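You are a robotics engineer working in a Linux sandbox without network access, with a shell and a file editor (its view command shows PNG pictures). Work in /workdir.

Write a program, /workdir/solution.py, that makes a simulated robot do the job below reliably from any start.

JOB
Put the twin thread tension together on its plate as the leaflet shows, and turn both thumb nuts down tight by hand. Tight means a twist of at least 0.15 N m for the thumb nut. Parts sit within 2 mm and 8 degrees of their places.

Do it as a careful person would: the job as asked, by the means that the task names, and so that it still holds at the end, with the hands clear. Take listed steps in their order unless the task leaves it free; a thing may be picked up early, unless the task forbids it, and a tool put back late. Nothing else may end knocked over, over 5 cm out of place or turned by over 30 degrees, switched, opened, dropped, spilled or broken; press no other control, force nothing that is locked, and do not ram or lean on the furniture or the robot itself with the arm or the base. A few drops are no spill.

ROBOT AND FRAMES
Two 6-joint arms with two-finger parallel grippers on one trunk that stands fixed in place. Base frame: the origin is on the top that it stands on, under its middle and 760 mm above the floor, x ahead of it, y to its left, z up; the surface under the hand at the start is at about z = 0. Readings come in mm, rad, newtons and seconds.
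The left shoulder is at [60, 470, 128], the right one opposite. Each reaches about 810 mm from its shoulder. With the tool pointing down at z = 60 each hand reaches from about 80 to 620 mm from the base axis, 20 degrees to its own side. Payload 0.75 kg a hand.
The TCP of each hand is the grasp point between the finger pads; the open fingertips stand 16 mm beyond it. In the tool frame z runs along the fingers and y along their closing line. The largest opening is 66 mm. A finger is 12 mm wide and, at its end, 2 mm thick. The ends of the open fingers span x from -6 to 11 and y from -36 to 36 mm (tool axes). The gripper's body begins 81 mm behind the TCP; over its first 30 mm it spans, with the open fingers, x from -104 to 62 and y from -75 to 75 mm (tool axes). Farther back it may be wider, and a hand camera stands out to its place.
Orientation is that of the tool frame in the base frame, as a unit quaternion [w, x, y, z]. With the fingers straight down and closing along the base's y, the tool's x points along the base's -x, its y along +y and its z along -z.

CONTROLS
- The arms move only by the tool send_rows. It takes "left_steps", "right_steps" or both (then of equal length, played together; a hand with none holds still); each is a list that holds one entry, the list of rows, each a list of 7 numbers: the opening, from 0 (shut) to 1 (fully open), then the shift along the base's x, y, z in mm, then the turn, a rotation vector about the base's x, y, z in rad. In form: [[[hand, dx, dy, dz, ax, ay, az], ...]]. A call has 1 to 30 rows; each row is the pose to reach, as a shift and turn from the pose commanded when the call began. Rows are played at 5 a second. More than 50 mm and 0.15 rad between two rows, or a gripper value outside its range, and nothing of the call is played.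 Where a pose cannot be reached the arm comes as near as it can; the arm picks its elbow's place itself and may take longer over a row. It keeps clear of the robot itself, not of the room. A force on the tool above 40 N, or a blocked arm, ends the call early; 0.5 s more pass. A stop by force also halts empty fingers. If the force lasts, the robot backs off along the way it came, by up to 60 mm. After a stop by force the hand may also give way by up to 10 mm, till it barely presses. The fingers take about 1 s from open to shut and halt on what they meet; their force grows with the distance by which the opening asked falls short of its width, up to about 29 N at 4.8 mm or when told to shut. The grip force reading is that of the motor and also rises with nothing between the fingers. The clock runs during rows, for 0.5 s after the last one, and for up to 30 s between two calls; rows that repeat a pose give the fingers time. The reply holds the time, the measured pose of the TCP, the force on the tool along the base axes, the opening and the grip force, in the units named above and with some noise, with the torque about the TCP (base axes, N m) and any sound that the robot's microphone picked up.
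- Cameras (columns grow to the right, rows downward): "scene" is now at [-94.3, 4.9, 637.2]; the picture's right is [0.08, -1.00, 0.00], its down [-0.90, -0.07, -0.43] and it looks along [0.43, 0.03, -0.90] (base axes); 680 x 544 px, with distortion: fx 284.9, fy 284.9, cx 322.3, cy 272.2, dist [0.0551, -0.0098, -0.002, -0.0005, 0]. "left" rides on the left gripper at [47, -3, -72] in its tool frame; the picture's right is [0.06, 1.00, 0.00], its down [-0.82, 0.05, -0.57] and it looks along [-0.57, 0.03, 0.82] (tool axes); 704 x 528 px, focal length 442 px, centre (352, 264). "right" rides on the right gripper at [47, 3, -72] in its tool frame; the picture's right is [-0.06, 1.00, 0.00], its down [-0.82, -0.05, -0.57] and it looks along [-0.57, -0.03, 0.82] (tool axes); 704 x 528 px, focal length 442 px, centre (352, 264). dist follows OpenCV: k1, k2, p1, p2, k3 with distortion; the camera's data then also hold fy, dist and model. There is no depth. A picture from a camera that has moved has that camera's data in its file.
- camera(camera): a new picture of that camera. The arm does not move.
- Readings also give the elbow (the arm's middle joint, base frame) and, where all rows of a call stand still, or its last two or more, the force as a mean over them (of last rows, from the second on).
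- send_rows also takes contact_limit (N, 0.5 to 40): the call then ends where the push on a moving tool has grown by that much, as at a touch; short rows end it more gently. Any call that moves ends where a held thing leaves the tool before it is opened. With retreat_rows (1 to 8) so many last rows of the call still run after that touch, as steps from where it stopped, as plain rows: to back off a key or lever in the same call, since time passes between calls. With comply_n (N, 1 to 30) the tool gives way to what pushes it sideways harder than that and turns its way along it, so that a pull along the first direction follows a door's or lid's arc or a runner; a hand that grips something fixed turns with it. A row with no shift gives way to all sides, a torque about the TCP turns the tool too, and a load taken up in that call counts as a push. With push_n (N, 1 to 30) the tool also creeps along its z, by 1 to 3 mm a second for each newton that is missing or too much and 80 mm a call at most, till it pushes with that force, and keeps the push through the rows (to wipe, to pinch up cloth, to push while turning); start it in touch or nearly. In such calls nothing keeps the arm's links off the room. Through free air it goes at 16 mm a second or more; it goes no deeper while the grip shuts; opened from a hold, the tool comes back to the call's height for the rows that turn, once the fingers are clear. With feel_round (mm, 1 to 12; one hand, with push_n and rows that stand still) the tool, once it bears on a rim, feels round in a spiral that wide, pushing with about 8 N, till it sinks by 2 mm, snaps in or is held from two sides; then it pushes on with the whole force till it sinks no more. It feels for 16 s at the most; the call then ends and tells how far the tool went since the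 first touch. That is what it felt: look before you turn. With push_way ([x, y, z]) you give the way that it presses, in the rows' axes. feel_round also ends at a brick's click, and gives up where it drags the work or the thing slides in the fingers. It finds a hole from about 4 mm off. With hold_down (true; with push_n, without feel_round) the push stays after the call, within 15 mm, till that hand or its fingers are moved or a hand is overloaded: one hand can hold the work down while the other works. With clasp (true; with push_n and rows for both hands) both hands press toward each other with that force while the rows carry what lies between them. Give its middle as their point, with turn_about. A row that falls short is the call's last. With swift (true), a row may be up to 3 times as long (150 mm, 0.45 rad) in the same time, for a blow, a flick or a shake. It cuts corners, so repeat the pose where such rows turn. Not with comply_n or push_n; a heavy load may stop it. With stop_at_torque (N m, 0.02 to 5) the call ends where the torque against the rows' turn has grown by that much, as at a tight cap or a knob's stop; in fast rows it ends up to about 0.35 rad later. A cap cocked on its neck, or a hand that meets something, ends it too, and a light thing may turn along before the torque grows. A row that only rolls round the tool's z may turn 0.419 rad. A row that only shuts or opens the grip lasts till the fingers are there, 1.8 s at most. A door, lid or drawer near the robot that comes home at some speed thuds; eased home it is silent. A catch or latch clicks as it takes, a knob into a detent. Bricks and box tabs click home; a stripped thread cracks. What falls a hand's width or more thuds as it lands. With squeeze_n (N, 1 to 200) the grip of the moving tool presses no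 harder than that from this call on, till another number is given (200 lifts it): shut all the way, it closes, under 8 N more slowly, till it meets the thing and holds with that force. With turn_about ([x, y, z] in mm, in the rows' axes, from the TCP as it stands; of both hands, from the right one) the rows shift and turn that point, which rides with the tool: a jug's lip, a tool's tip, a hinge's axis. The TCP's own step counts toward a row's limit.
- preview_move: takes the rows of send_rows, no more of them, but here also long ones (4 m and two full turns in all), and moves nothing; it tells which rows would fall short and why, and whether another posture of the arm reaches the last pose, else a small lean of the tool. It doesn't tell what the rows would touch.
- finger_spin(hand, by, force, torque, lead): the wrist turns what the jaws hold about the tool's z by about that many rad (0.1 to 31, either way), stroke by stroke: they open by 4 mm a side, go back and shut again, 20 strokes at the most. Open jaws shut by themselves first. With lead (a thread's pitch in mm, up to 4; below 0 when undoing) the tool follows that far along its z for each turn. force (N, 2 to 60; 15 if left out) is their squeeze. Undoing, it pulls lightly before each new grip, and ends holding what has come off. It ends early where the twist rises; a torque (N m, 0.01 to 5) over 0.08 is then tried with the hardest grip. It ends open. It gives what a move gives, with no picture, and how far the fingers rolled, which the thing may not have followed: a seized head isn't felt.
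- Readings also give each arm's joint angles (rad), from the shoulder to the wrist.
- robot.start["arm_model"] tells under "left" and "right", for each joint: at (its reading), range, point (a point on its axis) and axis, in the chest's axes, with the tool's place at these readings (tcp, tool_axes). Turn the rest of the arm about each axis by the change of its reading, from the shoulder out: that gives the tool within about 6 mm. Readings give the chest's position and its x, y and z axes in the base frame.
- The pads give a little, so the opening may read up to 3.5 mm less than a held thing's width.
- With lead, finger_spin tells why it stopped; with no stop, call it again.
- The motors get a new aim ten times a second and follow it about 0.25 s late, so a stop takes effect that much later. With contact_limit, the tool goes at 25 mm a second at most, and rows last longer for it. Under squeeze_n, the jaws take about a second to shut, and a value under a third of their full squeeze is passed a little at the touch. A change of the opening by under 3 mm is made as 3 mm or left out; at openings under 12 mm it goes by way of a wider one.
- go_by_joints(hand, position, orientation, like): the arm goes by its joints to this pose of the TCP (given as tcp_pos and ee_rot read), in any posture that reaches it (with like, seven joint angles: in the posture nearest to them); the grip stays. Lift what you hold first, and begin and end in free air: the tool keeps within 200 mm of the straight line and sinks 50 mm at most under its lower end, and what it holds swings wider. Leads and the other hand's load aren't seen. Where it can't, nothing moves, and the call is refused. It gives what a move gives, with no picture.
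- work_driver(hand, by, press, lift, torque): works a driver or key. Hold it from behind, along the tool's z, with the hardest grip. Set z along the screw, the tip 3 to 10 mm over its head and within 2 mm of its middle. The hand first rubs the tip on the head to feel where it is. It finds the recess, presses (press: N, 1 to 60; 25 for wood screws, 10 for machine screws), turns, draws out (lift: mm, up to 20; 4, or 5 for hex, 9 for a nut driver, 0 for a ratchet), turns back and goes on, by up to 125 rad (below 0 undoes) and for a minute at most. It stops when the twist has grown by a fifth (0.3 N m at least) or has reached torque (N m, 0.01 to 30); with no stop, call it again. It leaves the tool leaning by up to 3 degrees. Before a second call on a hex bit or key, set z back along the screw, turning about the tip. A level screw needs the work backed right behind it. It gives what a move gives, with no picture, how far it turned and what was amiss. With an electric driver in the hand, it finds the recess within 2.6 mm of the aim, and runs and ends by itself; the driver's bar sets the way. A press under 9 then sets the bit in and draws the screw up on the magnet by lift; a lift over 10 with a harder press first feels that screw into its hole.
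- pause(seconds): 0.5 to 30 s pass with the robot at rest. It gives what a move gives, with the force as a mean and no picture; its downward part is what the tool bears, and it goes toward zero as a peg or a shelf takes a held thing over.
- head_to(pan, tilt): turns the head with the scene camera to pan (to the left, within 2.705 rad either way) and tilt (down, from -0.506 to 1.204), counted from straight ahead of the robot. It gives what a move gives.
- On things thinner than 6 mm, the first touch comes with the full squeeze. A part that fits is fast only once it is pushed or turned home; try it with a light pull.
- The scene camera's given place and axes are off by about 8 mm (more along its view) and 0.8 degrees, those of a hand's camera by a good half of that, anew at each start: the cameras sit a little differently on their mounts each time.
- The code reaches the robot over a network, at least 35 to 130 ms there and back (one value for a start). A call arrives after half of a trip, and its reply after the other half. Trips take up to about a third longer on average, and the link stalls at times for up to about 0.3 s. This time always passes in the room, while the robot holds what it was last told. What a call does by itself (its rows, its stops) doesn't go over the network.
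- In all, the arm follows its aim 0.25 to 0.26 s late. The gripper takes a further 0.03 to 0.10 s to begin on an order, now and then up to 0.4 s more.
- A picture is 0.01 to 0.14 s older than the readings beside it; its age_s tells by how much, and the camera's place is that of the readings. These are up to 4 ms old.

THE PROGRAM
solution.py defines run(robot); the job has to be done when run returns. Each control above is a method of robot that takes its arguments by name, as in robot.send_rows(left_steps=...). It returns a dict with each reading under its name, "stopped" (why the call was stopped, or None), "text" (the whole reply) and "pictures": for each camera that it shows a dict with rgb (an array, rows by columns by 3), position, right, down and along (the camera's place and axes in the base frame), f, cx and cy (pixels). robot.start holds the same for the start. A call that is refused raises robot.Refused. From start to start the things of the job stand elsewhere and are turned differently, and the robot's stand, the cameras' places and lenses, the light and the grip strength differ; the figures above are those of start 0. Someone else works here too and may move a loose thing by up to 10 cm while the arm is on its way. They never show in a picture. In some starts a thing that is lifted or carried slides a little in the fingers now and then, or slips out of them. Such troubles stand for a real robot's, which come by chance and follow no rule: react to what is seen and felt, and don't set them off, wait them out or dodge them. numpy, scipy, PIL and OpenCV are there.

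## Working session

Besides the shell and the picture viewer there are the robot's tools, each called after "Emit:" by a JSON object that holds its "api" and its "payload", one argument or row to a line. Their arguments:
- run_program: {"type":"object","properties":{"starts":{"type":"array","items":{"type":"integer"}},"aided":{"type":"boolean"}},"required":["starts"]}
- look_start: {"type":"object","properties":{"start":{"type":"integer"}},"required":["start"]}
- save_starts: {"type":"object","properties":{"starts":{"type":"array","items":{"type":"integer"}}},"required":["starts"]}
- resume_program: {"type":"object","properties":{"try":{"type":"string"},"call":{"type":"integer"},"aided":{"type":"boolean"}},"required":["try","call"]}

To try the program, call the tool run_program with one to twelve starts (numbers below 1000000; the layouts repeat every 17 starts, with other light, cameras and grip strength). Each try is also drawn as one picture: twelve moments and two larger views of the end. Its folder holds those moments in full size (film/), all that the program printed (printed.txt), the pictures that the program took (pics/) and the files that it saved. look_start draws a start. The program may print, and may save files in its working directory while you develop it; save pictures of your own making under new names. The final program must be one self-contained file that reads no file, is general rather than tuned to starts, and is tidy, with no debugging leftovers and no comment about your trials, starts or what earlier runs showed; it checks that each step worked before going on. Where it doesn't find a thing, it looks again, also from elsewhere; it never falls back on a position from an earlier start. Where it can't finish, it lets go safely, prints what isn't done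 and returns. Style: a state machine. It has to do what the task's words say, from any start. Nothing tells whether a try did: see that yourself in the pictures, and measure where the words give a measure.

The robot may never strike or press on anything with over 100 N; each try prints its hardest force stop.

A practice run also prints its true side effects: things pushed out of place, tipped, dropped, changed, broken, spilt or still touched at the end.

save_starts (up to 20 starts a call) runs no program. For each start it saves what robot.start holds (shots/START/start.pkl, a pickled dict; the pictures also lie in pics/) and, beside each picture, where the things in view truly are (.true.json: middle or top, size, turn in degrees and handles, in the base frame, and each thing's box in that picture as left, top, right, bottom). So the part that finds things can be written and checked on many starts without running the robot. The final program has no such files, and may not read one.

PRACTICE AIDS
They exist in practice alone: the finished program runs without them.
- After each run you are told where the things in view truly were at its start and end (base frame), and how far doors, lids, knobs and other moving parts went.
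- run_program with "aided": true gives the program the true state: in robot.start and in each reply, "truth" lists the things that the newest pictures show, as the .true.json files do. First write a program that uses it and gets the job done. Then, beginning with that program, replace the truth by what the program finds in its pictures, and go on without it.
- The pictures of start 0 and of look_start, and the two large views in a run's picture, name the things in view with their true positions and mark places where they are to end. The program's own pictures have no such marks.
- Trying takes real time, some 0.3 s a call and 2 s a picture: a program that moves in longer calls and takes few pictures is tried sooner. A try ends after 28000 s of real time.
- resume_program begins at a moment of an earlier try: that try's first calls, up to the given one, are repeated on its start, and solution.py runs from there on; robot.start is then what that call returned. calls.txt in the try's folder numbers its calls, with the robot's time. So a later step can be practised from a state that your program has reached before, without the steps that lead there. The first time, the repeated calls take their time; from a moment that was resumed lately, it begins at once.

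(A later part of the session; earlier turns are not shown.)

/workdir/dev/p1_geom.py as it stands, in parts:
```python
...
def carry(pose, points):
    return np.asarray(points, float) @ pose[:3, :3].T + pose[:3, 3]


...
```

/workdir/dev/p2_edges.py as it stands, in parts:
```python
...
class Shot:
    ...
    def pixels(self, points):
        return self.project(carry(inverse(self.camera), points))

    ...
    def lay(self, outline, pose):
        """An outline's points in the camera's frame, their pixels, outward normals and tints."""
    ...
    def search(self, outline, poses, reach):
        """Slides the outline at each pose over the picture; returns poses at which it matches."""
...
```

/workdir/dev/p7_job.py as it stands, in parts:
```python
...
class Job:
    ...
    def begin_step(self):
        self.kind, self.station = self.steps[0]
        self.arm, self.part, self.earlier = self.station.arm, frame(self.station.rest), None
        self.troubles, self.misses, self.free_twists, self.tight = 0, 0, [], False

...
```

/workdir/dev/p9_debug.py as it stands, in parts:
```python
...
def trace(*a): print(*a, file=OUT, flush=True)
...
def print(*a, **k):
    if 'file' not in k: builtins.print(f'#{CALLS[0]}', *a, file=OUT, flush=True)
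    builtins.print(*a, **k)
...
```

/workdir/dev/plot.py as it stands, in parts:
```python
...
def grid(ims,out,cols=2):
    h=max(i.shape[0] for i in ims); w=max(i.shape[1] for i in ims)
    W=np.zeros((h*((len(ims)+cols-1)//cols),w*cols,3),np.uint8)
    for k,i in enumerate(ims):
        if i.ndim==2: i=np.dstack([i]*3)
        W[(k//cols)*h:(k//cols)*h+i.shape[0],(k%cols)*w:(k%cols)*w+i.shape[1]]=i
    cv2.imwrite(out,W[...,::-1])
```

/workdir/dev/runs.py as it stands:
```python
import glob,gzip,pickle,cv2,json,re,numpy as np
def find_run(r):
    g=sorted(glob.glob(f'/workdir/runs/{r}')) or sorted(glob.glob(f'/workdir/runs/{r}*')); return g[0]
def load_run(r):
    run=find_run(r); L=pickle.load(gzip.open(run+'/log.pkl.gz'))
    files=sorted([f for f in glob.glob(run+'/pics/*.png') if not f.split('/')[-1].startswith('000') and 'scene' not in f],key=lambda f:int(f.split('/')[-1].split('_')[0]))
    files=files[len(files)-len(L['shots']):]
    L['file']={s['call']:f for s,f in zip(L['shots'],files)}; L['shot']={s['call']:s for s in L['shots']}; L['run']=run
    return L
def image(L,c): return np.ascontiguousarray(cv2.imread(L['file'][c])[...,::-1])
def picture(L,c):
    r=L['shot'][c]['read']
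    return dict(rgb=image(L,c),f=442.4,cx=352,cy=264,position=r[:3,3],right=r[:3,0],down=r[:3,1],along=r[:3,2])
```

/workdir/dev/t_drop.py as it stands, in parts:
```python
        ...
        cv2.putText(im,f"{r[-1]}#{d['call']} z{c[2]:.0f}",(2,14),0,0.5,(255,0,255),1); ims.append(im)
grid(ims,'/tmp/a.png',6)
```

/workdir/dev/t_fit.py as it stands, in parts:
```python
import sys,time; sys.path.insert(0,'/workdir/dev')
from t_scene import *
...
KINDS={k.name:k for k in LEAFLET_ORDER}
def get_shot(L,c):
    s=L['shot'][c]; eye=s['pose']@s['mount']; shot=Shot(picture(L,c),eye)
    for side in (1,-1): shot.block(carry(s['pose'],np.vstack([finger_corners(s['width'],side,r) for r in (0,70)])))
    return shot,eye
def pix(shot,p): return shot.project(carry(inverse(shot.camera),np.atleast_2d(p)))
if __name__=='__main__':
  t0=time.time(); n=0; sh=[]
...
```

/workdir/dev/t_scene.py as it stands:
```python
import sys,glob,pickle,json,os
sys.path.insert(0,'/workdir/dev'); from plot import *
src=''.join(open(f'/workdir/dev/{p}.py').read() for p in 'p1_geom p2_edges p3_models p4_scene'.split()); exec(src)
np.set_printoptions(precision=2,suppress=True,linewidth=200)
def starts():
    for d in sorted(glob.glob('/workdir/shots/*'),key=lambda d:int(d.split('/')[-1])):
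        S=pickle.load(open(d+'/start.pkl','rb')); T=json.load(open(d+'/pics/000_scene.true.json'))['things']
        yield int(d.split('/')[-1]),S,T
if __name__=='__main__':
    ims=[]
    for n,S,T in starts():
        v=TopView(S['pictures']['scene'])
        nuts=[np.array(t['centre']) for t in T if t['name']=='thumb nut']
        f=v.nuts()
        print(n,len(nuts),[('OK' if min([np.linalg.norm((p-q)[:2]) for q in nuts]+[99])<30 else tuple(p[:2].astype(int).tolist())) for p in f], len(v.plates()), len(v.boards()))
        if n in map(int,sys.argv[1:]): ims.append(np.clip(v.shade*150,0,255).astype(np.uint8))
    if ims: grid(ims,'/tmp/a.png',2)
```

Emit:
{"api": "run_program", "payload": {
  "starts": [0,1,3,5,6,7,8,9],
  "aided": true
}}

```text
start 0: the program ran to its end; ended at 1440 s after 739 calls; force stops 1, the hardest at 44 N; side effects: none; picture: runs/021_start0/film.png
truly, at the start (base frame, mm): felt pad middle [163.0, 237.0, 24.0], turned -92.0 degrees; tension disc middle [165.0, 307.0, 24.0], turned -92.0 degrees; tension disc middle [233.0, 235.0, 24.0], turned -92.0 degrees; tension spring middle [235.0, 305.0, 33.0], turned -92.0 degrees; felt pad middle [263.0, -183.0, 24.0], turned -76.0 degrees; tension disc middle [178.0, -133.0, 24.0], turned -76.0 degrees; tension disc middle [246.0, -115.0, 24.0], turned -76.0 degrees; tension spring middle [195.0, -200.0, 33.0], turned -76.0 degrees; thumb nut middle [133.0, 111.0, 8.0], turned 0.0 degrees; thumb nut middle [153.0, -292.0, 8.0], turned 61.0 degrees; leaflet middle [457.0, 20.0, 133.0], turned -99.0 degrees; peg board middle [220.0, -158.0, 14.0], turned -76.0 degrees; peg board middle [199.0, 271.0, 14.0], turned -92.0 degrees
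truly, at the end (base frame, mm): felt pad middle [230.0, 66.0, 48.0], turned 47.0 degrees; tension disc middle [230.0, 66.0, 56.0], turned -42.0 degrees; tension disc middle [230.0, 66.0, 52.0], turned -43.0 degrees; tension spring middle [224.0, 135.0, 14.0], turned 138.0 degrees; felt pad middle [230.0, -6.0, 48.0], turned -144.0 degrees; tension disc middle [230.0, -6.0, 56.0], turned -129.0 degrees; tension disc middle [230.0, -6.0, 52.0], turned -171.0 degrees; tension spring middle [228.0, -164.0, 20.0], turned 3.0 degrees; thumb nut middle [230.0, 66.0, 93.0], turned 113.0 degrees; thumb nut middle [230.0, -6.0, 93.0], turned 1.0 degrees; peg board middle [198.0, 271.0, 14.0], turned -92.0 degrees; peg board middle [227.0, -158.0, 14.0], turned -76.0 degrees; large red heel lift middle [187.0, -630.0, 23.0], turned -90.0 degrees; leaflet middle [399.0, -640.0, 133.0], turned -90.0 degrees; large brown heel lift middle [185.0, -720.0, 23.0], turned -90.0 degrees; lift board middle [188.0, -720.0, 10.0], turned -90.0 degrees
left felt pad: the rows must be a list of 1 to 30 entries
right felt pad: DROP mode 0 at [ 273. -183.   52.]
right tension disc: DROP mode 1 at [251. -70. 133.]
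right tension disc: the right arm was stopped: stopped in row 1 (right hand): the force on the tool passed its limit at 44 N (the readings are from after the stop); the commanded pose is now the measured one
left tension spring: DROP mode 2 at [232.  75. 122.]
left tension spring: it is not on the stud
left tension spring: it is not where it was expected
left tension spring: it is not where it was expected
left tension spring: it is not where it was expected
left tension spring: it is not where it was expected
left tension spring: it is not where it was expected
left tension spring: it is not where it was expected
left tension spring: it is not where it was expected
FAILED left tension spring
right tension spring: DROP mode 1 at [ 213. -202.  125.]
right tension spring: it is not where it was expected
right tension spring: it is not where it was expected
right tension spring: it is not where it was expected
right tension spring: it is not where it was expected
right tension spring: it is not where it was expected
right tension spring: it is not where it was expected
right tension spring: it is not where it was expected
right tension spring: it is not where it was expected
FAILED right tension spring
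left thumb nut: DROP mode 1 at [160.  96. 133.]
cpu 372 calls 739

start 1: the program ran to its end; ended at 1824 s after 1719 calls; force stops 1, the hardest at 40 N; side effects: heel leaflet was pushed out of place; picture: runs/021_start1/film.png
truly, at the start (base frame, mm): felt pad middle [82.0, 133.0, 24.0], turned -119.0 degrees; tension disc middle [117.0, 194.0, 24.0], turned -119.0 degrees; tension disc middle [144.0, 99.0, 24.0], turned -119.0 degrees; tension spring middle [178.0, 160.0, 33.0], turned -119.0 degrees; felt pad middle [193.0, -280.0, 24.0], turned -97.0 degrees; tension disc middle [132.0, -202.0, 24.0], turned -97.0 degrees; tension disc middle [202.0, -211.0, 24.0], turned -97.0 degrees; tension spring middle [124.0, -272.0, 33.0], turned -97.0 degrees; thumb nut middle [154.0, 27.0, 8.0], turned -90.0 degrees; thumb nut middle [286.0, -247.0, 8.0], turned 2.0 degrees; leaflet middle [478.0, 22.0, 133.0], turned -81.0 degrees; peg board middle [163.0, -241.0, 14.0], turned -97.0 degrees; peg board middle [130.0, 146.0, 14.0], turned -119.0 degrees; leaflet middle [399.0, -690.0, 133.0], turned -90.0 degrees
truly, at the end (base frame, mm): 
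left felt pad: DROP mode 1 at [100. 122. 132.]
right felt pad: DROP mode 2 at [224. -54. 122.]
right felt pad: it is not on the stud
left tension spring: DROP mode 1 at [205.  96. 132.]
left tension spring: it is set down to be taken anew
left tension spring: it is set down to be taken anew
left tension spring: the left arm was stopped: stopped in row 1 (left hand): the force on the tool passed its limit at 40 N (the readings are from after the stop); the commanded pose is now the measured one
right tension spring: DROP mode 2 at [224. -56. 120.]
right tension spring: it is not on the stud
right tension spring: it is not where it was expected
right tension spring: it is not where it was expected
right tension spring: it is not where it was expected
right tension spring: it is not where it was expected
right tension spring: it is not where it was expected
right tension spring: it is not to be found
right tension spring: the hand cannot get at it
FAILED right tension spring
left thumb nut: it is not where it was expected
left thumb nut: DROP mode 1 at [129.  37. 132.]
left thumb nut: it is set down to be taken anew
left thumb nut: it is set down to be taken anew
left thumb nut: the left arm was stopped: out of reach
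left thumb nut: it is set down to be taken anew
left thumb nut: it is set down to be taken anew
left thumb nut: it did not go onto the stud
left thumb nut: it did not go onto the stud
left thumb nut: it is set down to be taken anew
FAILED left thumb nut
right thumb nut: DROP mode 0 at [ 281. -240.   37.]
cpu 493 calls 1719

start 3: the program ran to its end; ended at 1411 s after 791 calls; force stops 0; side effects: none; picture: runs/021_start3/film.png
truly, at the start (base frame, mm): felt pad middle [216.0, 261.0, 24.0], turned -90.0 degrees; tension disc middle [216.0, 331.0, 24.0], turned -90.0 degrees; tension disc middle [286.0, 260.0, 24.0], turned -90.0 degrees; tension spring middle [286.0, 330.0, 33.0], turned -90.0 degrees; felt pad middle [287.0, -158.0, 24.0], turned -101.0 degrees; tension disc middle [232.0, -75.0, 24.0], turned -101.0 degrees; tension disc middle [301.0, -89.0, 24.0], turned -101.0 degrees; tension spring middle [218.0, -144.0, 33.0], turned -101.0 degrees; thumb nut middle [305.0, 90.0, 8.0], turned -7.0 degrees; thumb nut middle [142.0, -218.0, 8.0], turned 68.0 degrees; peg board middle [260.0, -117.0, 14.0], turned -101.0 degrees; peg board middle [251.0, 295.0, 14.0], turned -90.0 degrees; leaflet middle [496.0, 93.0, 133.0], turned -96.0 degrees
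truly, at the end (base frame, mm): felt pad middle [229.0, 116.0, 48.0], turned 27.0 degrees; tension disc middle [230.0, 116.0, 56.0], turned -131.0 degrees; tension disc middle [230.0, 115.0, 52.0], turned 13.0 degrees; tension spring middle [229.0, 116.0, 69.0], turned 15.0 degrees; felt pad middle [230.0, 44.0, 48.0], turned 73.0 degrees; tension disc middle [230.0, 44.0, 56.0], turned 134.0 degrees; tension disc middle [230.0, 44.0, 52.0], turned 165.0 degrees; tension spring middle [230.0, 44.0, 69.0], turned -24.0 degrees; thumb nut middle [379.0, 110.0, 8.0], turned 80.0 degrees; thumb nut middle [230.0, 116.0, 93.0], turned 176.0 degrees; peg board middle [255.0, 289.0, 14.0], turned -93.0 degrees; large red heel lift middle [187.0, -580.0, 23.0], turned -90.0 degrees; leaflet middle [399.0, -590.0, 133.0], turned -90.0 degrees; peg board middle [265.0, -108.0, 14.0], turned -100.0 degrees; lift board middle [188.0, -670.0, 10.0], turned -90.0 degrees; leaflet middle [496.0, 93.0, 133.0], turned -96.0 degrees
left felt pad: DROP mode 1 at [233. 114. 128.]
left felt pad: it is not on the stud
right felt pad: DROP mode 1 at [272. -64. 131.]
left tension spring: DROP mode 1 at [259. 211. 133.]
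left tension spring: it is set down to be taken anew
right tension spring: DROP mode 1 at [ 234. -109.  131.]
right tension spring: it is not where it was expected
right tension spring: it is set down to be taken anew
left thumb nut: DROP mode 2 at [237. 112. 134.]
left thumb nut: it is not on the stud
left thumb nut: it is not where it was expected
left thumb nut: it is set down to be taken anew
right thumb nut: it is not to be found
right thumb nut: it is not to be found
FAILED right thumb nut
cpu 533 calls 791

start 5: the program ran to its end; ended at 900 s after 497 calls; force stops 3, the hardest at 40 N; side effects: none; picture: runs/021_start5/film.png
truly, at the start (base frame, mm): felt pad middle [268.0, 154.0, 24.0], turned -102.0 degrees; tension disc middle [283.0, 222.0, 24.0], turned -102.0 degrees; tension disc middle [336.0, 139.0, 24.0], turned -102.0 degrees; tension spring middle [351.0, 207.0, 33.0], turned -102.0 degrees; felt pad middle [332.0, -276.0, 24.0], turned -80.0 degrees; tension disc middle [250.0, -219.0, 24.0], turned -80.0 degrees; tension disc middle [319.0, -207.0, 24.0], turned -80.0 degrees; tension spring middle [263.0, -288.0, 33.0], turned -80.0 degrees; thumb nut middle [301.0, 305.0, 8.0], turned 85.0 degrees; thumb nut middle [93.0, -340.0, 8.0], turned 176.0 degrees; peg board middle [310.0, 180.0, 14.0], turned -102.0 degrees; leaflet middle [525.0, 36.0, 133.0], turned -94.0 degrees; peg board middle [291.0, -247.0, 14.0], turned -80.0 degrees
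truly, at the end (base frame, mm): felt pad middle [280.0, -34.0, 48.0], turned 18.0 degrees; tension disc middle [280.0, -34.0, 56.0], turned -132.0 degrees; tension disc middle [280.0, -34.0, 52.0], turned -12.0 degrees; tension spring middle [280.0, -34.0, 69.0], turned -6.0 degrees; felt pad middle [280.0, -106.0, 48.0], turned 174.0 degrees; tension disc middle [280.0, -106.0, 56.0], turned 137.0 degrees; tension disc middle [280.0, -106.0, 52.0], turned 136.0 degrees; tension spring middle [140.0, -208.0, 11.0], turned 7.0 degrees; thumb nut middle [280.0, -34.0, 93.0], turned 45.0 degrees; thumb nut middle [280.0, -106.0, 93.0], turned 136.0 degrees; peg board middle [291.0, -248.0, 14.0], turned -80.0 degrees; peg board middle [310.0, 180.0, 14.0], turned -103.0 degrees; large red heel lift middle [237.0, -730.0, 23.0], turned -90.0 degrees; leaflet middle [449.0, -740.0, 133.0], turned -90.0 degrees
left felt pad: DROP mode 1 at [272.  56. 133.]
right tension disc: DROP mode 0 at [ 311. -203.   54.]
right tension disc: DROP mode 1 at [ 253. -196.  132.]
left tension spring: DROP mode 2 at [276. -33. 145.]
right tension spring: DROP mode 0 at [ 261. -287.   53.]
right tension spring: it is not where it was expected
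right tension spring: it is not where it was expected
right tension spring: the right arm was stopped: stopped in row 4 (right hand): the force on the tool passed its limit at 40 N (the readings are from after the stop); the commanded pose is now the measured one
right tension spring: it is not where it was expected
right tension spring: it is not where it was expected
right tension spring: the right arm was stopped: stopped in row 4 (right hand): the force on the tool passed its limit at 40 N (the readings are from after the stop); the commanded pose is now the measured one
right tension spring: it is not where it was expected
right tension spring: it is not where it was expected
right tension spring: the right arm was stopped: stopped in row 4 (right hand): the force on the tool passed its limit at 40 N (the readings are from after the stop); the commanded pose is now the measured one
right tension spring: the right arm was stopped: stopped in row 4 (right hand): the held thing left the tool; the commanded pose is now the measured one
FAILED right tension spring
left thumb nut: DROP mode 1 at [281.  71. 134.]
right thumb nut: DROP mode 1 at [ 205. -198.  134.]
cpu 189 calls 497

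start 6: the program ran to its end; ended at 1149 s after 636 calls; force stops 1, the hardest at 57 N; side effects: none; picture: runs/021_start6/film.png
truly, at the start (base frame, mm): felt pad middle [92.0, 172.0, 24.0], turned -81.0 degrees; tension disc middle [81.0, 241.0, 24.0], turned -81.0 degrees; tension disc middle [162.0, 183.0, 24.0], turned -81.0 degrees; tension spring middle [150.0, 252.0, 33.0], turned -81.0 degrees; felt pad middle [218.0, -216.0, 24.0], turned -81.0 degrees; tension disc middle [138.0, -158.0, 24.0], turned -81.0 degrees; tension disc middle [207.0, -147.0, 24.0], turned -81.0 degrees; tension spring middle [149.0, -227.0, 33.0], turned -81.0 degrees; thumb nut middle [288.0, 151.0, 8.0], turned -94.0 degrees; thumb nut middle [305.0, -343.0, 8.0], turned 73.0 degrees; leaflet middle [451.0, -21.0, 133.0], turned -97.0 degrees; peg board middle [121.0, 212.0, 14.0], turned -81.0 degrees; peg board middle [178.0, -187.0, 14.0], turned -81.0 degrees
truly, at the end (base frame, mm): felt pad middle [229.0, 66.0, 48.0], turned 47.0 degrees; tension disc middle [230.0, 66.0, 56.0], turned 44.0 degrees; tension disc middle [230.0, 66.0, 52.0], turned -141.0 degrees; tension spring middle [230.0, 66.0, 69.0], turned 52.0 degrees; felt pad middle [229.0, -53.0, 10.0], turned 129.0 degrees; tension disc middle [230.0, -6.0, 52.0], turned 134.0 degrees; tension disc middle [230.0, -6.0, 48.0], turned -14.0 degrees; tension spring middle [230.0, -6.0, 65.0], turned -121.0 degrees; thumb nut middle [230.0, 66.0, 93.0], turned -4.0 degrees; thumb nut middle [230.0, -6.0, 93.0], turned -15.0 degrees; peg board middle [129.0, 208.0, 14.0], turned -81.0 degrees; peg board middle [178.0, -185.0, 14.0], turned -81.0 degrees; large red heel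 lift middle [187.0, -630.0, 23.0], turned -90.0 degrees; leaflet middle [399.0, -640.0, 133.0], turned -90.0 degrees; large brown heel lift middle [185.0, -720.0, 23.0], turned -90.0 degrees; lift board middle [188.0, -720.0, 10.0], turned -90.0 degrees
right felt pad: DROP mode 1 at [221.  -1. 128.]
right felt pad: it is not on the stud
right felt pad: the right arm was stopped: stopped in row 6 (right hand): the force on the tool passed its limit at 57 N (the readings are from after the stop); the commanded pose is now the measured one
right felt pad: it is not where it was expected
right felt pad: it is not where it was expected
right felt pad: it is not where it was expected
right felt pad: it is not where it was expected
right felt pad: it is not where it was expected
right felt pad: it is not where it was expected
FAILED right felt pad
left tension disc: DROP mode 2 at [221.  68. 122.]
left tension disc: it is not on the stud
right tension disc: the right arm was stopped: stopped in row 6 (right hand): the held thing left the tool; the commanded pose is now the measured one
left tension disc: the rows must be a list of 1 to 30 entries
left tension spring: DROP mode 1 at [173. 181. 131.]
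right tension spring: DROP mode 1 at [ 153. -187.  134.]
right tension spring: it is set down to be taken anew
right thumb nut: DROP mode 1 at [ 287. -274.  132.]
cpu 274 calls 636

start 7: the program ran to its end; ended at 1846 s after 869 calls; force stops 1, the hardest at 42 N; side effects: none; picture: runs/021_start7/film.png
truly, at the start (base frame, mm): felt pad middle [155.0, 216.0, 24.0], turned -85.0 degrees; tension disc middle [149.0, 286.0, 24.0], turned -85.0 degrees; tension disc middle [225.0, 222.0, 24.0], turned -85.0 degrees; tension spring middle [219.0, 291.0, 33.0], turned -85.0 degrees; felt pad middle [262.0, -271.0, 24.0], turned -113.0 degrees; tension disc middle [225.0, -179.0, 24.0], turned -113.0 degrees; tension disc middle [289.0, -206.0, 24.0], turned -113.0 degrees; tension spring middle [198.0, -244.0, 33.0], turned -113.0 degrees; thumb nut middle [29.0, 294.0, 8.0], turned 90.0 degrees; thumb nut middle [89.0, -217.0, 8.0], turned -49.0 degrees; leaflet middle [479.0, 141.0, 133.0], turned -84.0 degrees; peg board middle [243.0, -225.0, 14.0], turned -113.0 degrees; peg board middle [187.0, 254.0, 14.0], turned -85.0 degrees
truly, at the end (base frame, mm): felt pad middle [229.0, 66.0, 48.0], turned 41.0 degrees; tension disc middle [230.0, 66.0, 56.0], turned 32.0 degrees; tension spring middle [230.0, 66.0, 69.0], turned -80.0 degrees; felt pad middle [230.0, -6.0, 48.0], turned 180.0 degrees; tension disc middle [230.0, -6.0, 56.0], turned 135.0 degrees; tension spring middle [230.0, -6.0, 69.0], turned -174.0 degrees; thumb nut middle [230.0, -6.0, 93.0], turned 48.0 degrees; thumb nut middle [102.0, -209.0, 14.0], turned 16.0 degrees; peg board middle [187.0, 254.0, 14.0], turned -86.0 degrees; peg board middle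 [243.0, -226.0, 14.0], turned -113.0 degrees; large red heel lift middle [187.0, -630.0, 23.0], turned -90.0 degrees; leaflet middle [399.0, -640.0, 133.0], turned -90.0 degrees; leaflet middle [479.0, 141.0, 133.0], turned -84.0 degrees; large brown heel lift middle [185.0, -720.0, 23.0], turned -90.0 degrees; lift board middle [188.0, -720.0, 10.0], turned -90.0 degrees
left tension spring: DROP mode 1 at [225. 260. 132.]
left tension spring: it is not where it was expected
left tension spring: it is set down to be taken anew
left tension spring: it is not where it was expected
left tension spring: the left arm was stopped: stopped in row 1 (left hand): the force on the tool passed its limit at 42 N (the readings are from after the stop); the commanded pose is now the measured one
left tension spring: it is not where it was expected
left tension spring: it is set down to be taken anew
right tension spring: DROP mode 1 at [240. -11. 125.]
right tension spring: it is not on the stud
right tension spring: it is set down to be taken anew
left thumb nut: DROP mode 1 at [231.  66. 136.]
left thumb nut: it is not on the stud
left thumb nut: it is not where it was expected
left thumb nut: it is not where it was expected
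left thumb nut: it is not where it was expected
left thumb nut: it is not where it was expected
left thumb nut: it is not where it was expected
left thumb nut: it is not where it was expected
left thumb nut: it is not where it was expected
FAILED left thumb nut
right thumb nut: DROP mode 1 at [212. -46. 134.]
right thumb nut: it is not where it was expected
right thumb nut: it is not where it was expected
right thumb nut: it is not where it was expected
right thumb nut: it is not where it was expected
right thumb nut: it is set down to be taken anew
cpu 661 calls 869

start 8: the program ran to its end; ended at 1108 s after 640 calls; force stops 0; side effects: none; picture: runs/021_start8/film.png
truly, at the start (base frame, mm): felt pad middle [235.0, 109.0, 24.0], turned -73.0 degrees; tension disc middle [215.0, 176.0, 24.0], turned -73.0 degrees; tension disc middle [302.0, 130.0, 24.0], turned -73.0 degrees; tension spring middle [282.0, 197.0, 33.0], turned -73.0 degrees; felt pad middle [295.0, -336.0, 24.0], turned -86.0 degrees; tension disc middle [220.0, -271.0, 24.0], turned -86.0 degrees; tension disc middle [290.0, -266.0, 24.0], turned -86.0 degrees; tension spring middle [225.0, -340.0, 33.0], turned -86.0 degrees; thumb nut middle [220.0, 267.0, 8.0], turned 21.0 degrees; thumb nut middle [50.0, -341.0, 8.0], turned 36.0 degrees; leaflet middle [475.0, -107.0, 133.0], turned -84.0 degrees; peg board middle [259.0, 153.0, 14.0], turned -73.0 degrees; peg board middle [257.0, -303.0, 14.0], turned -86.0 degrees
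truly, at the end (base frame, mm): felt pad middle [280.0, -34.0, 48.0], turned 40.0 degrees; tension disc middle [280.0, -34.0, 56.0], turned -20.0 degrees; tension disc middle [280.0, -34.0, 52.0], turned -3.0 degrees; tension spring middle [280.0, -34.0, 69.0], turned -31.0 degrees; felt pad middle [280.0, -106.0, 48.0], turned -139.0 degrees; tension disc middle [280.0, -106.0, 56.0], turned -131.0 degrees; tension disc middle [280.0, -106.0, 52.0], turned -134.0 degrees; tension spring middle [239.0, -292.0, 20.0], turned -77.0 degrees; thumb nut middle [280.0, -34.0, 93.0], turned 98.0 degrees; thumb nut middle [280.0, -106.0, 93.0], turned -56.0 degrees; peg board middle [258.0, -302.0, 14.0], turned -86.0 degrees; peg board middle [253.0, 150.0, 14.0], turned -73.0 degrees; leaflet middle [484.0, -107.0, 133.0], turned -86.0 degrees; large red heel lift middle [237.0, -730.0, 23.0], turned -90.0 degrees
left tension disc: DROP mode 1 at [233. 140. 133.]
left tension disc: it is not where it was expected
left tension spring: DROP mode 1 at [286. -12. 133.]
left tension spring: it is not on the stud
left tension spring: it is set down to be taken anew
left tension spring: it is set down to be taken anew
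right tension spring: DROP mode 1 at [ 240. -294.  132.]
right tension spring: it is not where it was expected
right tension spring: it is not where it was expected
right tension spring: it is not where it was expected
right tension spring: the fingers did not close on it
right tension spring: it is not where it was expected
right tension spring: it is not where it was expected
right tension spring: it is not where it was expected
right tension spring: it is not where it was expected
FAILED right tension spring
left thumb nut: DROP mode 0 at [228. 268.  38.]
cpu 311 calls 640

start 9: the program ran to its end; ended at 1750 s after 1742 calls; force stops 0; side effects: none; picture: runs/021_start9/film.png
truly, at the start (base frame, mm): felt pad middle [199.0, 189.0, 24.0], turned -81.0 degrees; tension disc middle [188.0, 259.0, 24.0], turned -81.0 degrees; tension disc middle [268.0, 201.0, 24.0], turned -81.0 degrees; tension spring middle [257.0, 270.0, 33.0], turned -81.0 degrees; felt pad middle [203.0, -235.0, 24.0], turned -90.0 degrees; tension disc middle [133.0, -165.0, 24.0], turned -90.0 degrees; tension disc middle [203.0, -165.0, 24.0], turned -90.0 degrees; tension spring middle [133.0, -235.0, 33.0], turned -90.0 degrees; thumb nut middle [29.0, 159.0, 8.0], turned 148.0 degrees; thumb nut middle [258.0, -358.0, 8.0], turned 68.0 degrees; peg board middle [228.0, 230.0, 14.0], turned -81.0 degrees; leaflet middle [462.0, 31.0, 133.0], turned -84.0 degrees; peg board middle [168.0, -200.0, 14.0], turned -90.0 degrees
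truly, at the end (base frame, mm): felt pad middle [230.0, 16.0, 48.0], turned -163.0 degrees; tension disc middle [230.0, 16.0, 56.0], turned 48.0 degrees; tension disc middle [230.0, 16.0, 52.0], turned 70.0 degrees; tension spring middle [231.0, 16.0, 69.0], turned -2.0 degrees; felt pad middle [230.0, -56.0, 48.0], turned -137.0 degrees; tension disc middle [230.0, -56.0, 56.0], turned 141.0 degrees; tension disc middle [230.0, -56.0, 52.0], turned -130.0 degrees; tension spring middle [230.0, -55.0, 69.0], turned 155.0 degrees; thumb nut middle [230.0, 16.0, 93.0], turned -102.0 degrees; thumb nut middle [238.0, -180.0, 14.0], turned 83.0 degrees; peg board middle [230.0, 228.0, 14.0], turned -80.0 degrees; peg board middle [168.0, -200.0, 14.0], turned -90.0 degrees; large red heel lift middle [187.0, -680.0, 23.0], turned -90.0 degrees; leaflet middle [399.0, -690.0, 133.0], turned -90.0 degrees; leaflet middle [462.0, 31.0, 133.0], turned -84.0 degrees; lift board middle [188.0, -770.0, 10.0], turned -90.0 degrees
left felt pad: DROP mode 1 at [200. 161. 133.]
right felt pad: DROP mode 1 at [ 202. -227.  128.]
left tension disc: DROP mode 1 at [243.  83. 133.]
left tension spring: DROP mode 0 at [257. 263.  56.]
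right tension spring: DROP mode 0 at [ 130. -229.   55.]
left thumb nut: DROP mode 1 at [ 27. 154. 111.]
right thumb nut: it is not where it was expected
right thumb nut: DROP mode 2 at [222. -51. 133.]
right thumb nut: it is not on the stud
right thumb nut: it is not to be found
right thumb nut: it is not where it was expected
right thumb nut: it is not where it was expected
right thumb nut: it is not where it was expected
right thumb nut: it is not to be found
FAILED right thumb nut
cpu 770 calls 1742
```

```bash
cd /workdir; ev(){ grep -E "REACH|RECOGNISE|TRUTH|^#|!!" runs/$1/trace.txt | awk -v a=$2 -v b=$3 '{ if (match($0,/#[0-9]+/)) n=substr($0,RSTART+1,RLENGTH-1)+0; if (n>=a && n<=b) print }' | sed 's/  */ /g; s/\[ /[/g; s/array//g' | cut -c1-150; }; ev 021_start1 300 1500 | head -70; echo; ev 021_start8 90 170
```

```text
 #301 RECOGNISE near [195.57 158.51 0. ] None
 #302 REACH [267.57 142.51 0. ] yaw -1.31 lean 0.00
 #304 RECOGNISE near [267.57 142.51 0. ] (([255.6 , 148.25, 12.6 ]), ([0.95, -0.05, -0.32]))
 #305 REACH [257.5 148.14 11.96] yaw -0.12 lean -0.20
 #315 REACH [205.57 244.51 10. ] yaw -1.30 lean -0.70
#319 left tension spring: it is set down to be taken anew
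TRUTH [([203.0, 232.0, 10.0], -134.0, 104)]
 #329 REACH [195.57 158.51 0. ] yaw -0.86 lean 0.00
 #331 RECOGNISE near [195.57 158.51 0. ] None
 #332 REACH [205.57 222.51 0. ] yaw -0.74 lean 0.00
 #334 RECOGNISE near [205.57 222.51 0. ] (([202.24, 239.23, 14.96]), ([0.25, -0.91, -0.32]))
 #335 REACH [202.73 237.4 14.31] yaw -1.32 lean 0.35
 #348 REACH [137.57 268.51 10. ] yaw -1.65 lean -0.70
#352 left tension spring: it is set down to be taken anew
TRUTH [([132.0, 283.0, 11.0], 115.0, 0)]
 #362 REACH [195.57 158.51 0. ] yaw -1.16 lean 0.00
 #364 RECOGNISE near [195.57 158.51 0. ] None
 #365 REACH [139.57 272.51 0. ] yaw -1.19 lean 0.00
 #367 RECOGNISE near [139.57 272.51 0. ] (([134.99, 280.02, -0.63]), ([0., 0., 1.]))
 #368 REACH [134.99 280.02 1.37] yaw -1.34 lean 0.00
 #389 !! stopped in row 1 (left hand): the force on the tool passed its limit at 40 N (the readings are from after the stop); the commanded pose is no
#389 left tension spring: the left arm was stopped: stopped in row 1 (left hand): the force on the tool passed its limit at 40 N (the readings are fro
TRUTH [([132.0, 282.0, 11.0], 115.0, 0)]
 #399 REACH [195.57 158.51 0. ] yaw -1.46 lean 0.00
 #401 RECOGNISE near [195.57 158.51 0. ] None
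 #402 REACH [139.57 270.51 0. ] yaw -1.49 lean 0.00
 #404 RECOGNISE near [139.57 270.51 0. ] (([133.88, 279.37, -0.81]), ([0., 0., 1.]))
 #405 REACH [133.88 279.37 1.19] yaw -1.50 lean 0.00
 #443 REACH [117.02 -271.18 24.3 ] yaw 1.44 lean 0.00
 #454 !! heard: thud
#455 right tension spring: DROP mode 2 at [224. -56. 120.]
#462 right tension spring: it is not on the stud
TRUTH [([-112.0, -55.0, 11.0], 129.0, 0)]
 #472 REACH [117.56 -269.83 25.16] yaw 1.44 lean 0.00
#474 right tension spring: it is not where it was expected
TRUTH [([-112.0, -55.0, 11.0], 129.0, 0)]
 #484 REACH [130.23 -272.92 0. ] yaw 1.23 lean 0.00
 #486 RECOGNISE near [130.23 -272.92 0. ] None
 #487 REACH [380.23 -594.92 0. ] yaw -0.22 lean -0.20
 #489 RECOGNISE near [380.23 -594.92 0. ] (([333.6 , -570.59, 35.78]), ([0., 0., 1.]))
 #490 REACH [333.6 -570.59 37.78] yaw -1.55 lean 0.00
#492 right tension spring: it is not where it was expected
TRUTH [([-112.0, -55.0, 11.0], 129.0, 0)]
 #502 REACH [130.23 -272.92 0. ] yaw 1.53 lean 0.00
 #504 RECOGNISE near [130.23 -272.92 0. ] None
 #505 REACH [336.23 -482.92 0. ] yaw 0.10 lean 0.00
 #507 RECOGNISE near [336.23 -482.92 0. ] None
 #508 REACH [333.6 -570.59 0. ] yaw -0.05 lean 0.00
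 #510 RECOGNISE near [333.6 -570.59 0. ] (([366.41, -569.07, 17.52]), ([-0.18, 0.02, 0.98]))
 #511 REACH [366.05 -569.02 19.49] yaw -0.01 lean -0.35
#515 right tension spring: it is not where it was expected
TRUTH [([-112.0, -55.0, 11.0], 129.0, 0)]
 #525 REACH [130.23 -272.92 0. ] yaw 0.93 lean 0.00
 #527 RECOGNISE near [130.23 -272.92 0. ] None
 #528 REACH [324.23 -574.92 0. ] yaw -0.38 lean 0.00
 #530 RECOGNISE near [324.23 -574.92 0. ] None
 #531 REACH [326.23 -472.92 0. ] yaw -0.31 lean 0.00
 #533 RECOGNISE near [326.23 -472.92 0. ] None
 #534 REACH [372. -566.25 0. ] yaw -0.30 lean -0.20
 #536 RECOGNISE near [372. -566.25 0. ] (([409.26, -576.03, 28.31]), ([-0.21, 0.1 , 0.97]))
 #537 REACH [408.84 -575.82 30.26] yaw 2.71 lean 0.20
#540 right tension spring: it is not where it was expected
TRUTH [([-112.0, -55.0, 11.0], 129.0, 0)]
 #551 REACH [130.23 -272.92 0. ] yaw 1.23 lean 0.00
 #553 RECOGNISE near [130.23 -272.92 0. ] None
 #554 REACH [408.23 -574.92 0. ] yaw -0.29 lean -0.35
 #556 RECOGNISE near [408.23 -574.92 0. ] (([436.36, -578.05, 23.03]), ([-0.23, 0.11, 0.97]))
 #557 REACH [435.9 -577.83 24.96] yaw 2.72 lean 0.20
#562 right tension spring: it is not where it was expected
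TRUTH [([-112.0, -55.0, 11.0], 129.0, 0)]

 #112 REACH [293.47 -272.18 24.07] yaw 0.85 lean 0.00
 #147 REACH [218.83 180.91 24.34] yaw -1.82 lean 0.00
 #159 !! heard: thud
#160 left tension disc: DROP mode 1 at [233. 140. 133.]
TRUTH [([223.0, 156.0, 18.0], -58.0, 24)]
 #170 REACH [239.11 162.06 0. ] yaw -1.34 lean 0.00
```

View /workdir/runs/021_start1/film.png

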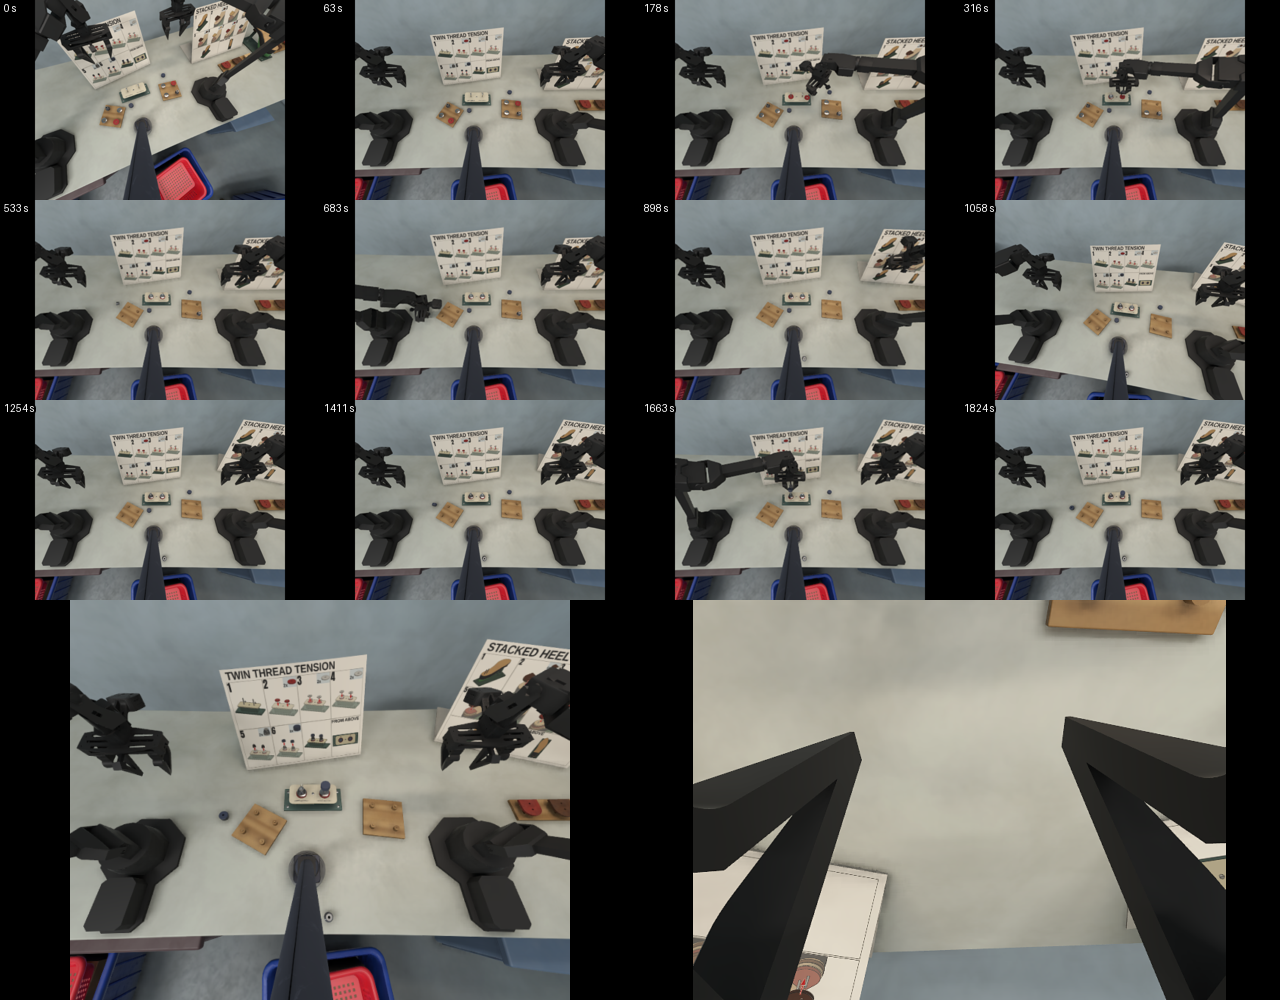

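```bash
cd /workdir/dev && cat > t_found.py <<'E'
"""t_found.py run:call ... : the hover picture with the recognised pose and the next picture"""
import sys; sys.path.insert(0,'/workdir/dev')
from t_fit import *
def crop(L,call,kind,pose,c,txt,size=170,out=280):
    shot,_=get_shot(L,call); u,v=shot.pixels(np.array([c],float))[0]; k=out/size
    im=cv2.resize(cv2.getRectSubPix(image(L,call),(size,size),(float(u),float(v))),(out,out),interpolation=cv2.INTER_CUBIC)
    if pose is not None:
        for p in shot.lay(partial(part_outline,kind),pose)[1]: cv2.circle(im,tuple(np.round((p-(u,v)+size/2)*k).astype(int)),1,(0,255,0),-1)
    cv2.putText(im,txt,(2,14),0,0.5,(255,0,255),1); return im
def truth_at(L,call,kind):
    S=[s for s in L['scenes'] if s['call']<call]; first=[s['call']+2 for s in L['states'] if s['name']=='survey' and s['rest']['troubles']==0 and s['call']<call][-1]
    T=lambda s:[t for t in s['truth'] if t['name']==kind.name]
    B=T([s for s in S if s['call']==first][0]); new=[t for t in T(S[-1]) if min([np.linalg.norm(np.subtract(t['centre'],b['centre'])) for b in B]+[9])>2]
    return new[0] if new else None
if __name__=='__main__':
  ims=[]
  for r in sorted(glob.glob('/workdir/runs/'+sys.argv[1])):
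    L=load_run(r.split('/')[-1]); txt=open(r+'/trace.txt').read(); seen=set()
    for f in L.get('found',[]):
        if f['pose'] is None: continue
        kind=KINDS[f['kind']]; nxt=[s['call'] for s in L['shots'] if s['call']>f['call']][:3]
        bad=[c for c in nxt if re.search(f'^#{c} .*not where',txt,re.M)]
        t=truth_at(L,f['call'],kind)
        if not bad or t is None: continue
        key=(f['kind'],f['side'],sum(1 for x in seen if x[:2]==(f['kind'],f['side'])))
        if key[2]>=1: continue
        seen.add(key); mid=carry(f['pose'],kind.height/2*Z)
        print(r[-1],f['call'],bad[0],kind.name,t['centre'],t['tilt'],'found',mid,round(math.degrees(math.acos(f['pose'][2,2]))))
        ims+=[crop(L,f['call'],kind,f['pose'],mid,f"{r[-1]}#{f['call']}"),crop(L,bad[0],kind,f['pose'],mid,f"#{bad[0]}",300)]
  grid(ims,'/tmp/a.png',6)
E
sed -i "s/f=442.4,cx=352/f=L['shot'][c].get('f',442.4),cx=352/" runs.py; python t_found.py '021_*'
```

```text
0 389 394 tension spring [224.0, 135.0, 14.0] 73 found [219.62 139.39  13.4 ] 102
0 541 545 tension spring [228.0, -164.0, 20.0] 104 found [ 231.48 -175.19   31.06] 111
1 489 492 tension spring [-112.0, -55.0, 11.0] 0 found [ 333.6  -570.59   46.78] 0
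3 400 412 tension spring [254.0, -53.0, 20.0] 104 found [261.06 -52.31  14.24] 105
3 523 526 thumb nut [379.0, 110.0, 8.0] 180 found [378.57 102.99   6.59] 13
6 98 102 felt pad [229.0, -53.0, 10.0] 180 found [215.62 -47.07   6.32] 0
7 249 253 tension spring [243.0, 376.0, 10.0] 104 found [241.73 385.86  29.03] 117
7 592 597 thumb nut [206.0, 96.0, 54.0] 0 found [  75.05 -220.84    5.52] 0
7 743 748 thumb nut [116.0, -144.0, 8.0] 180 found [ 120.16 -146.23    9.33] 0
8 172 181 tension disc [223.0, 156.0, 18.0] 24 found [231.85 158.1    6.07] 21
8 403 406 tension spring [239.0, -292.0, 20.0] 104 found [ 236.5  -304.65   30.92] 101
9 816 819 thumb nut [238.0, -180.0, 14.0] 31 found [271.28 -44.29  39.66] 104
```

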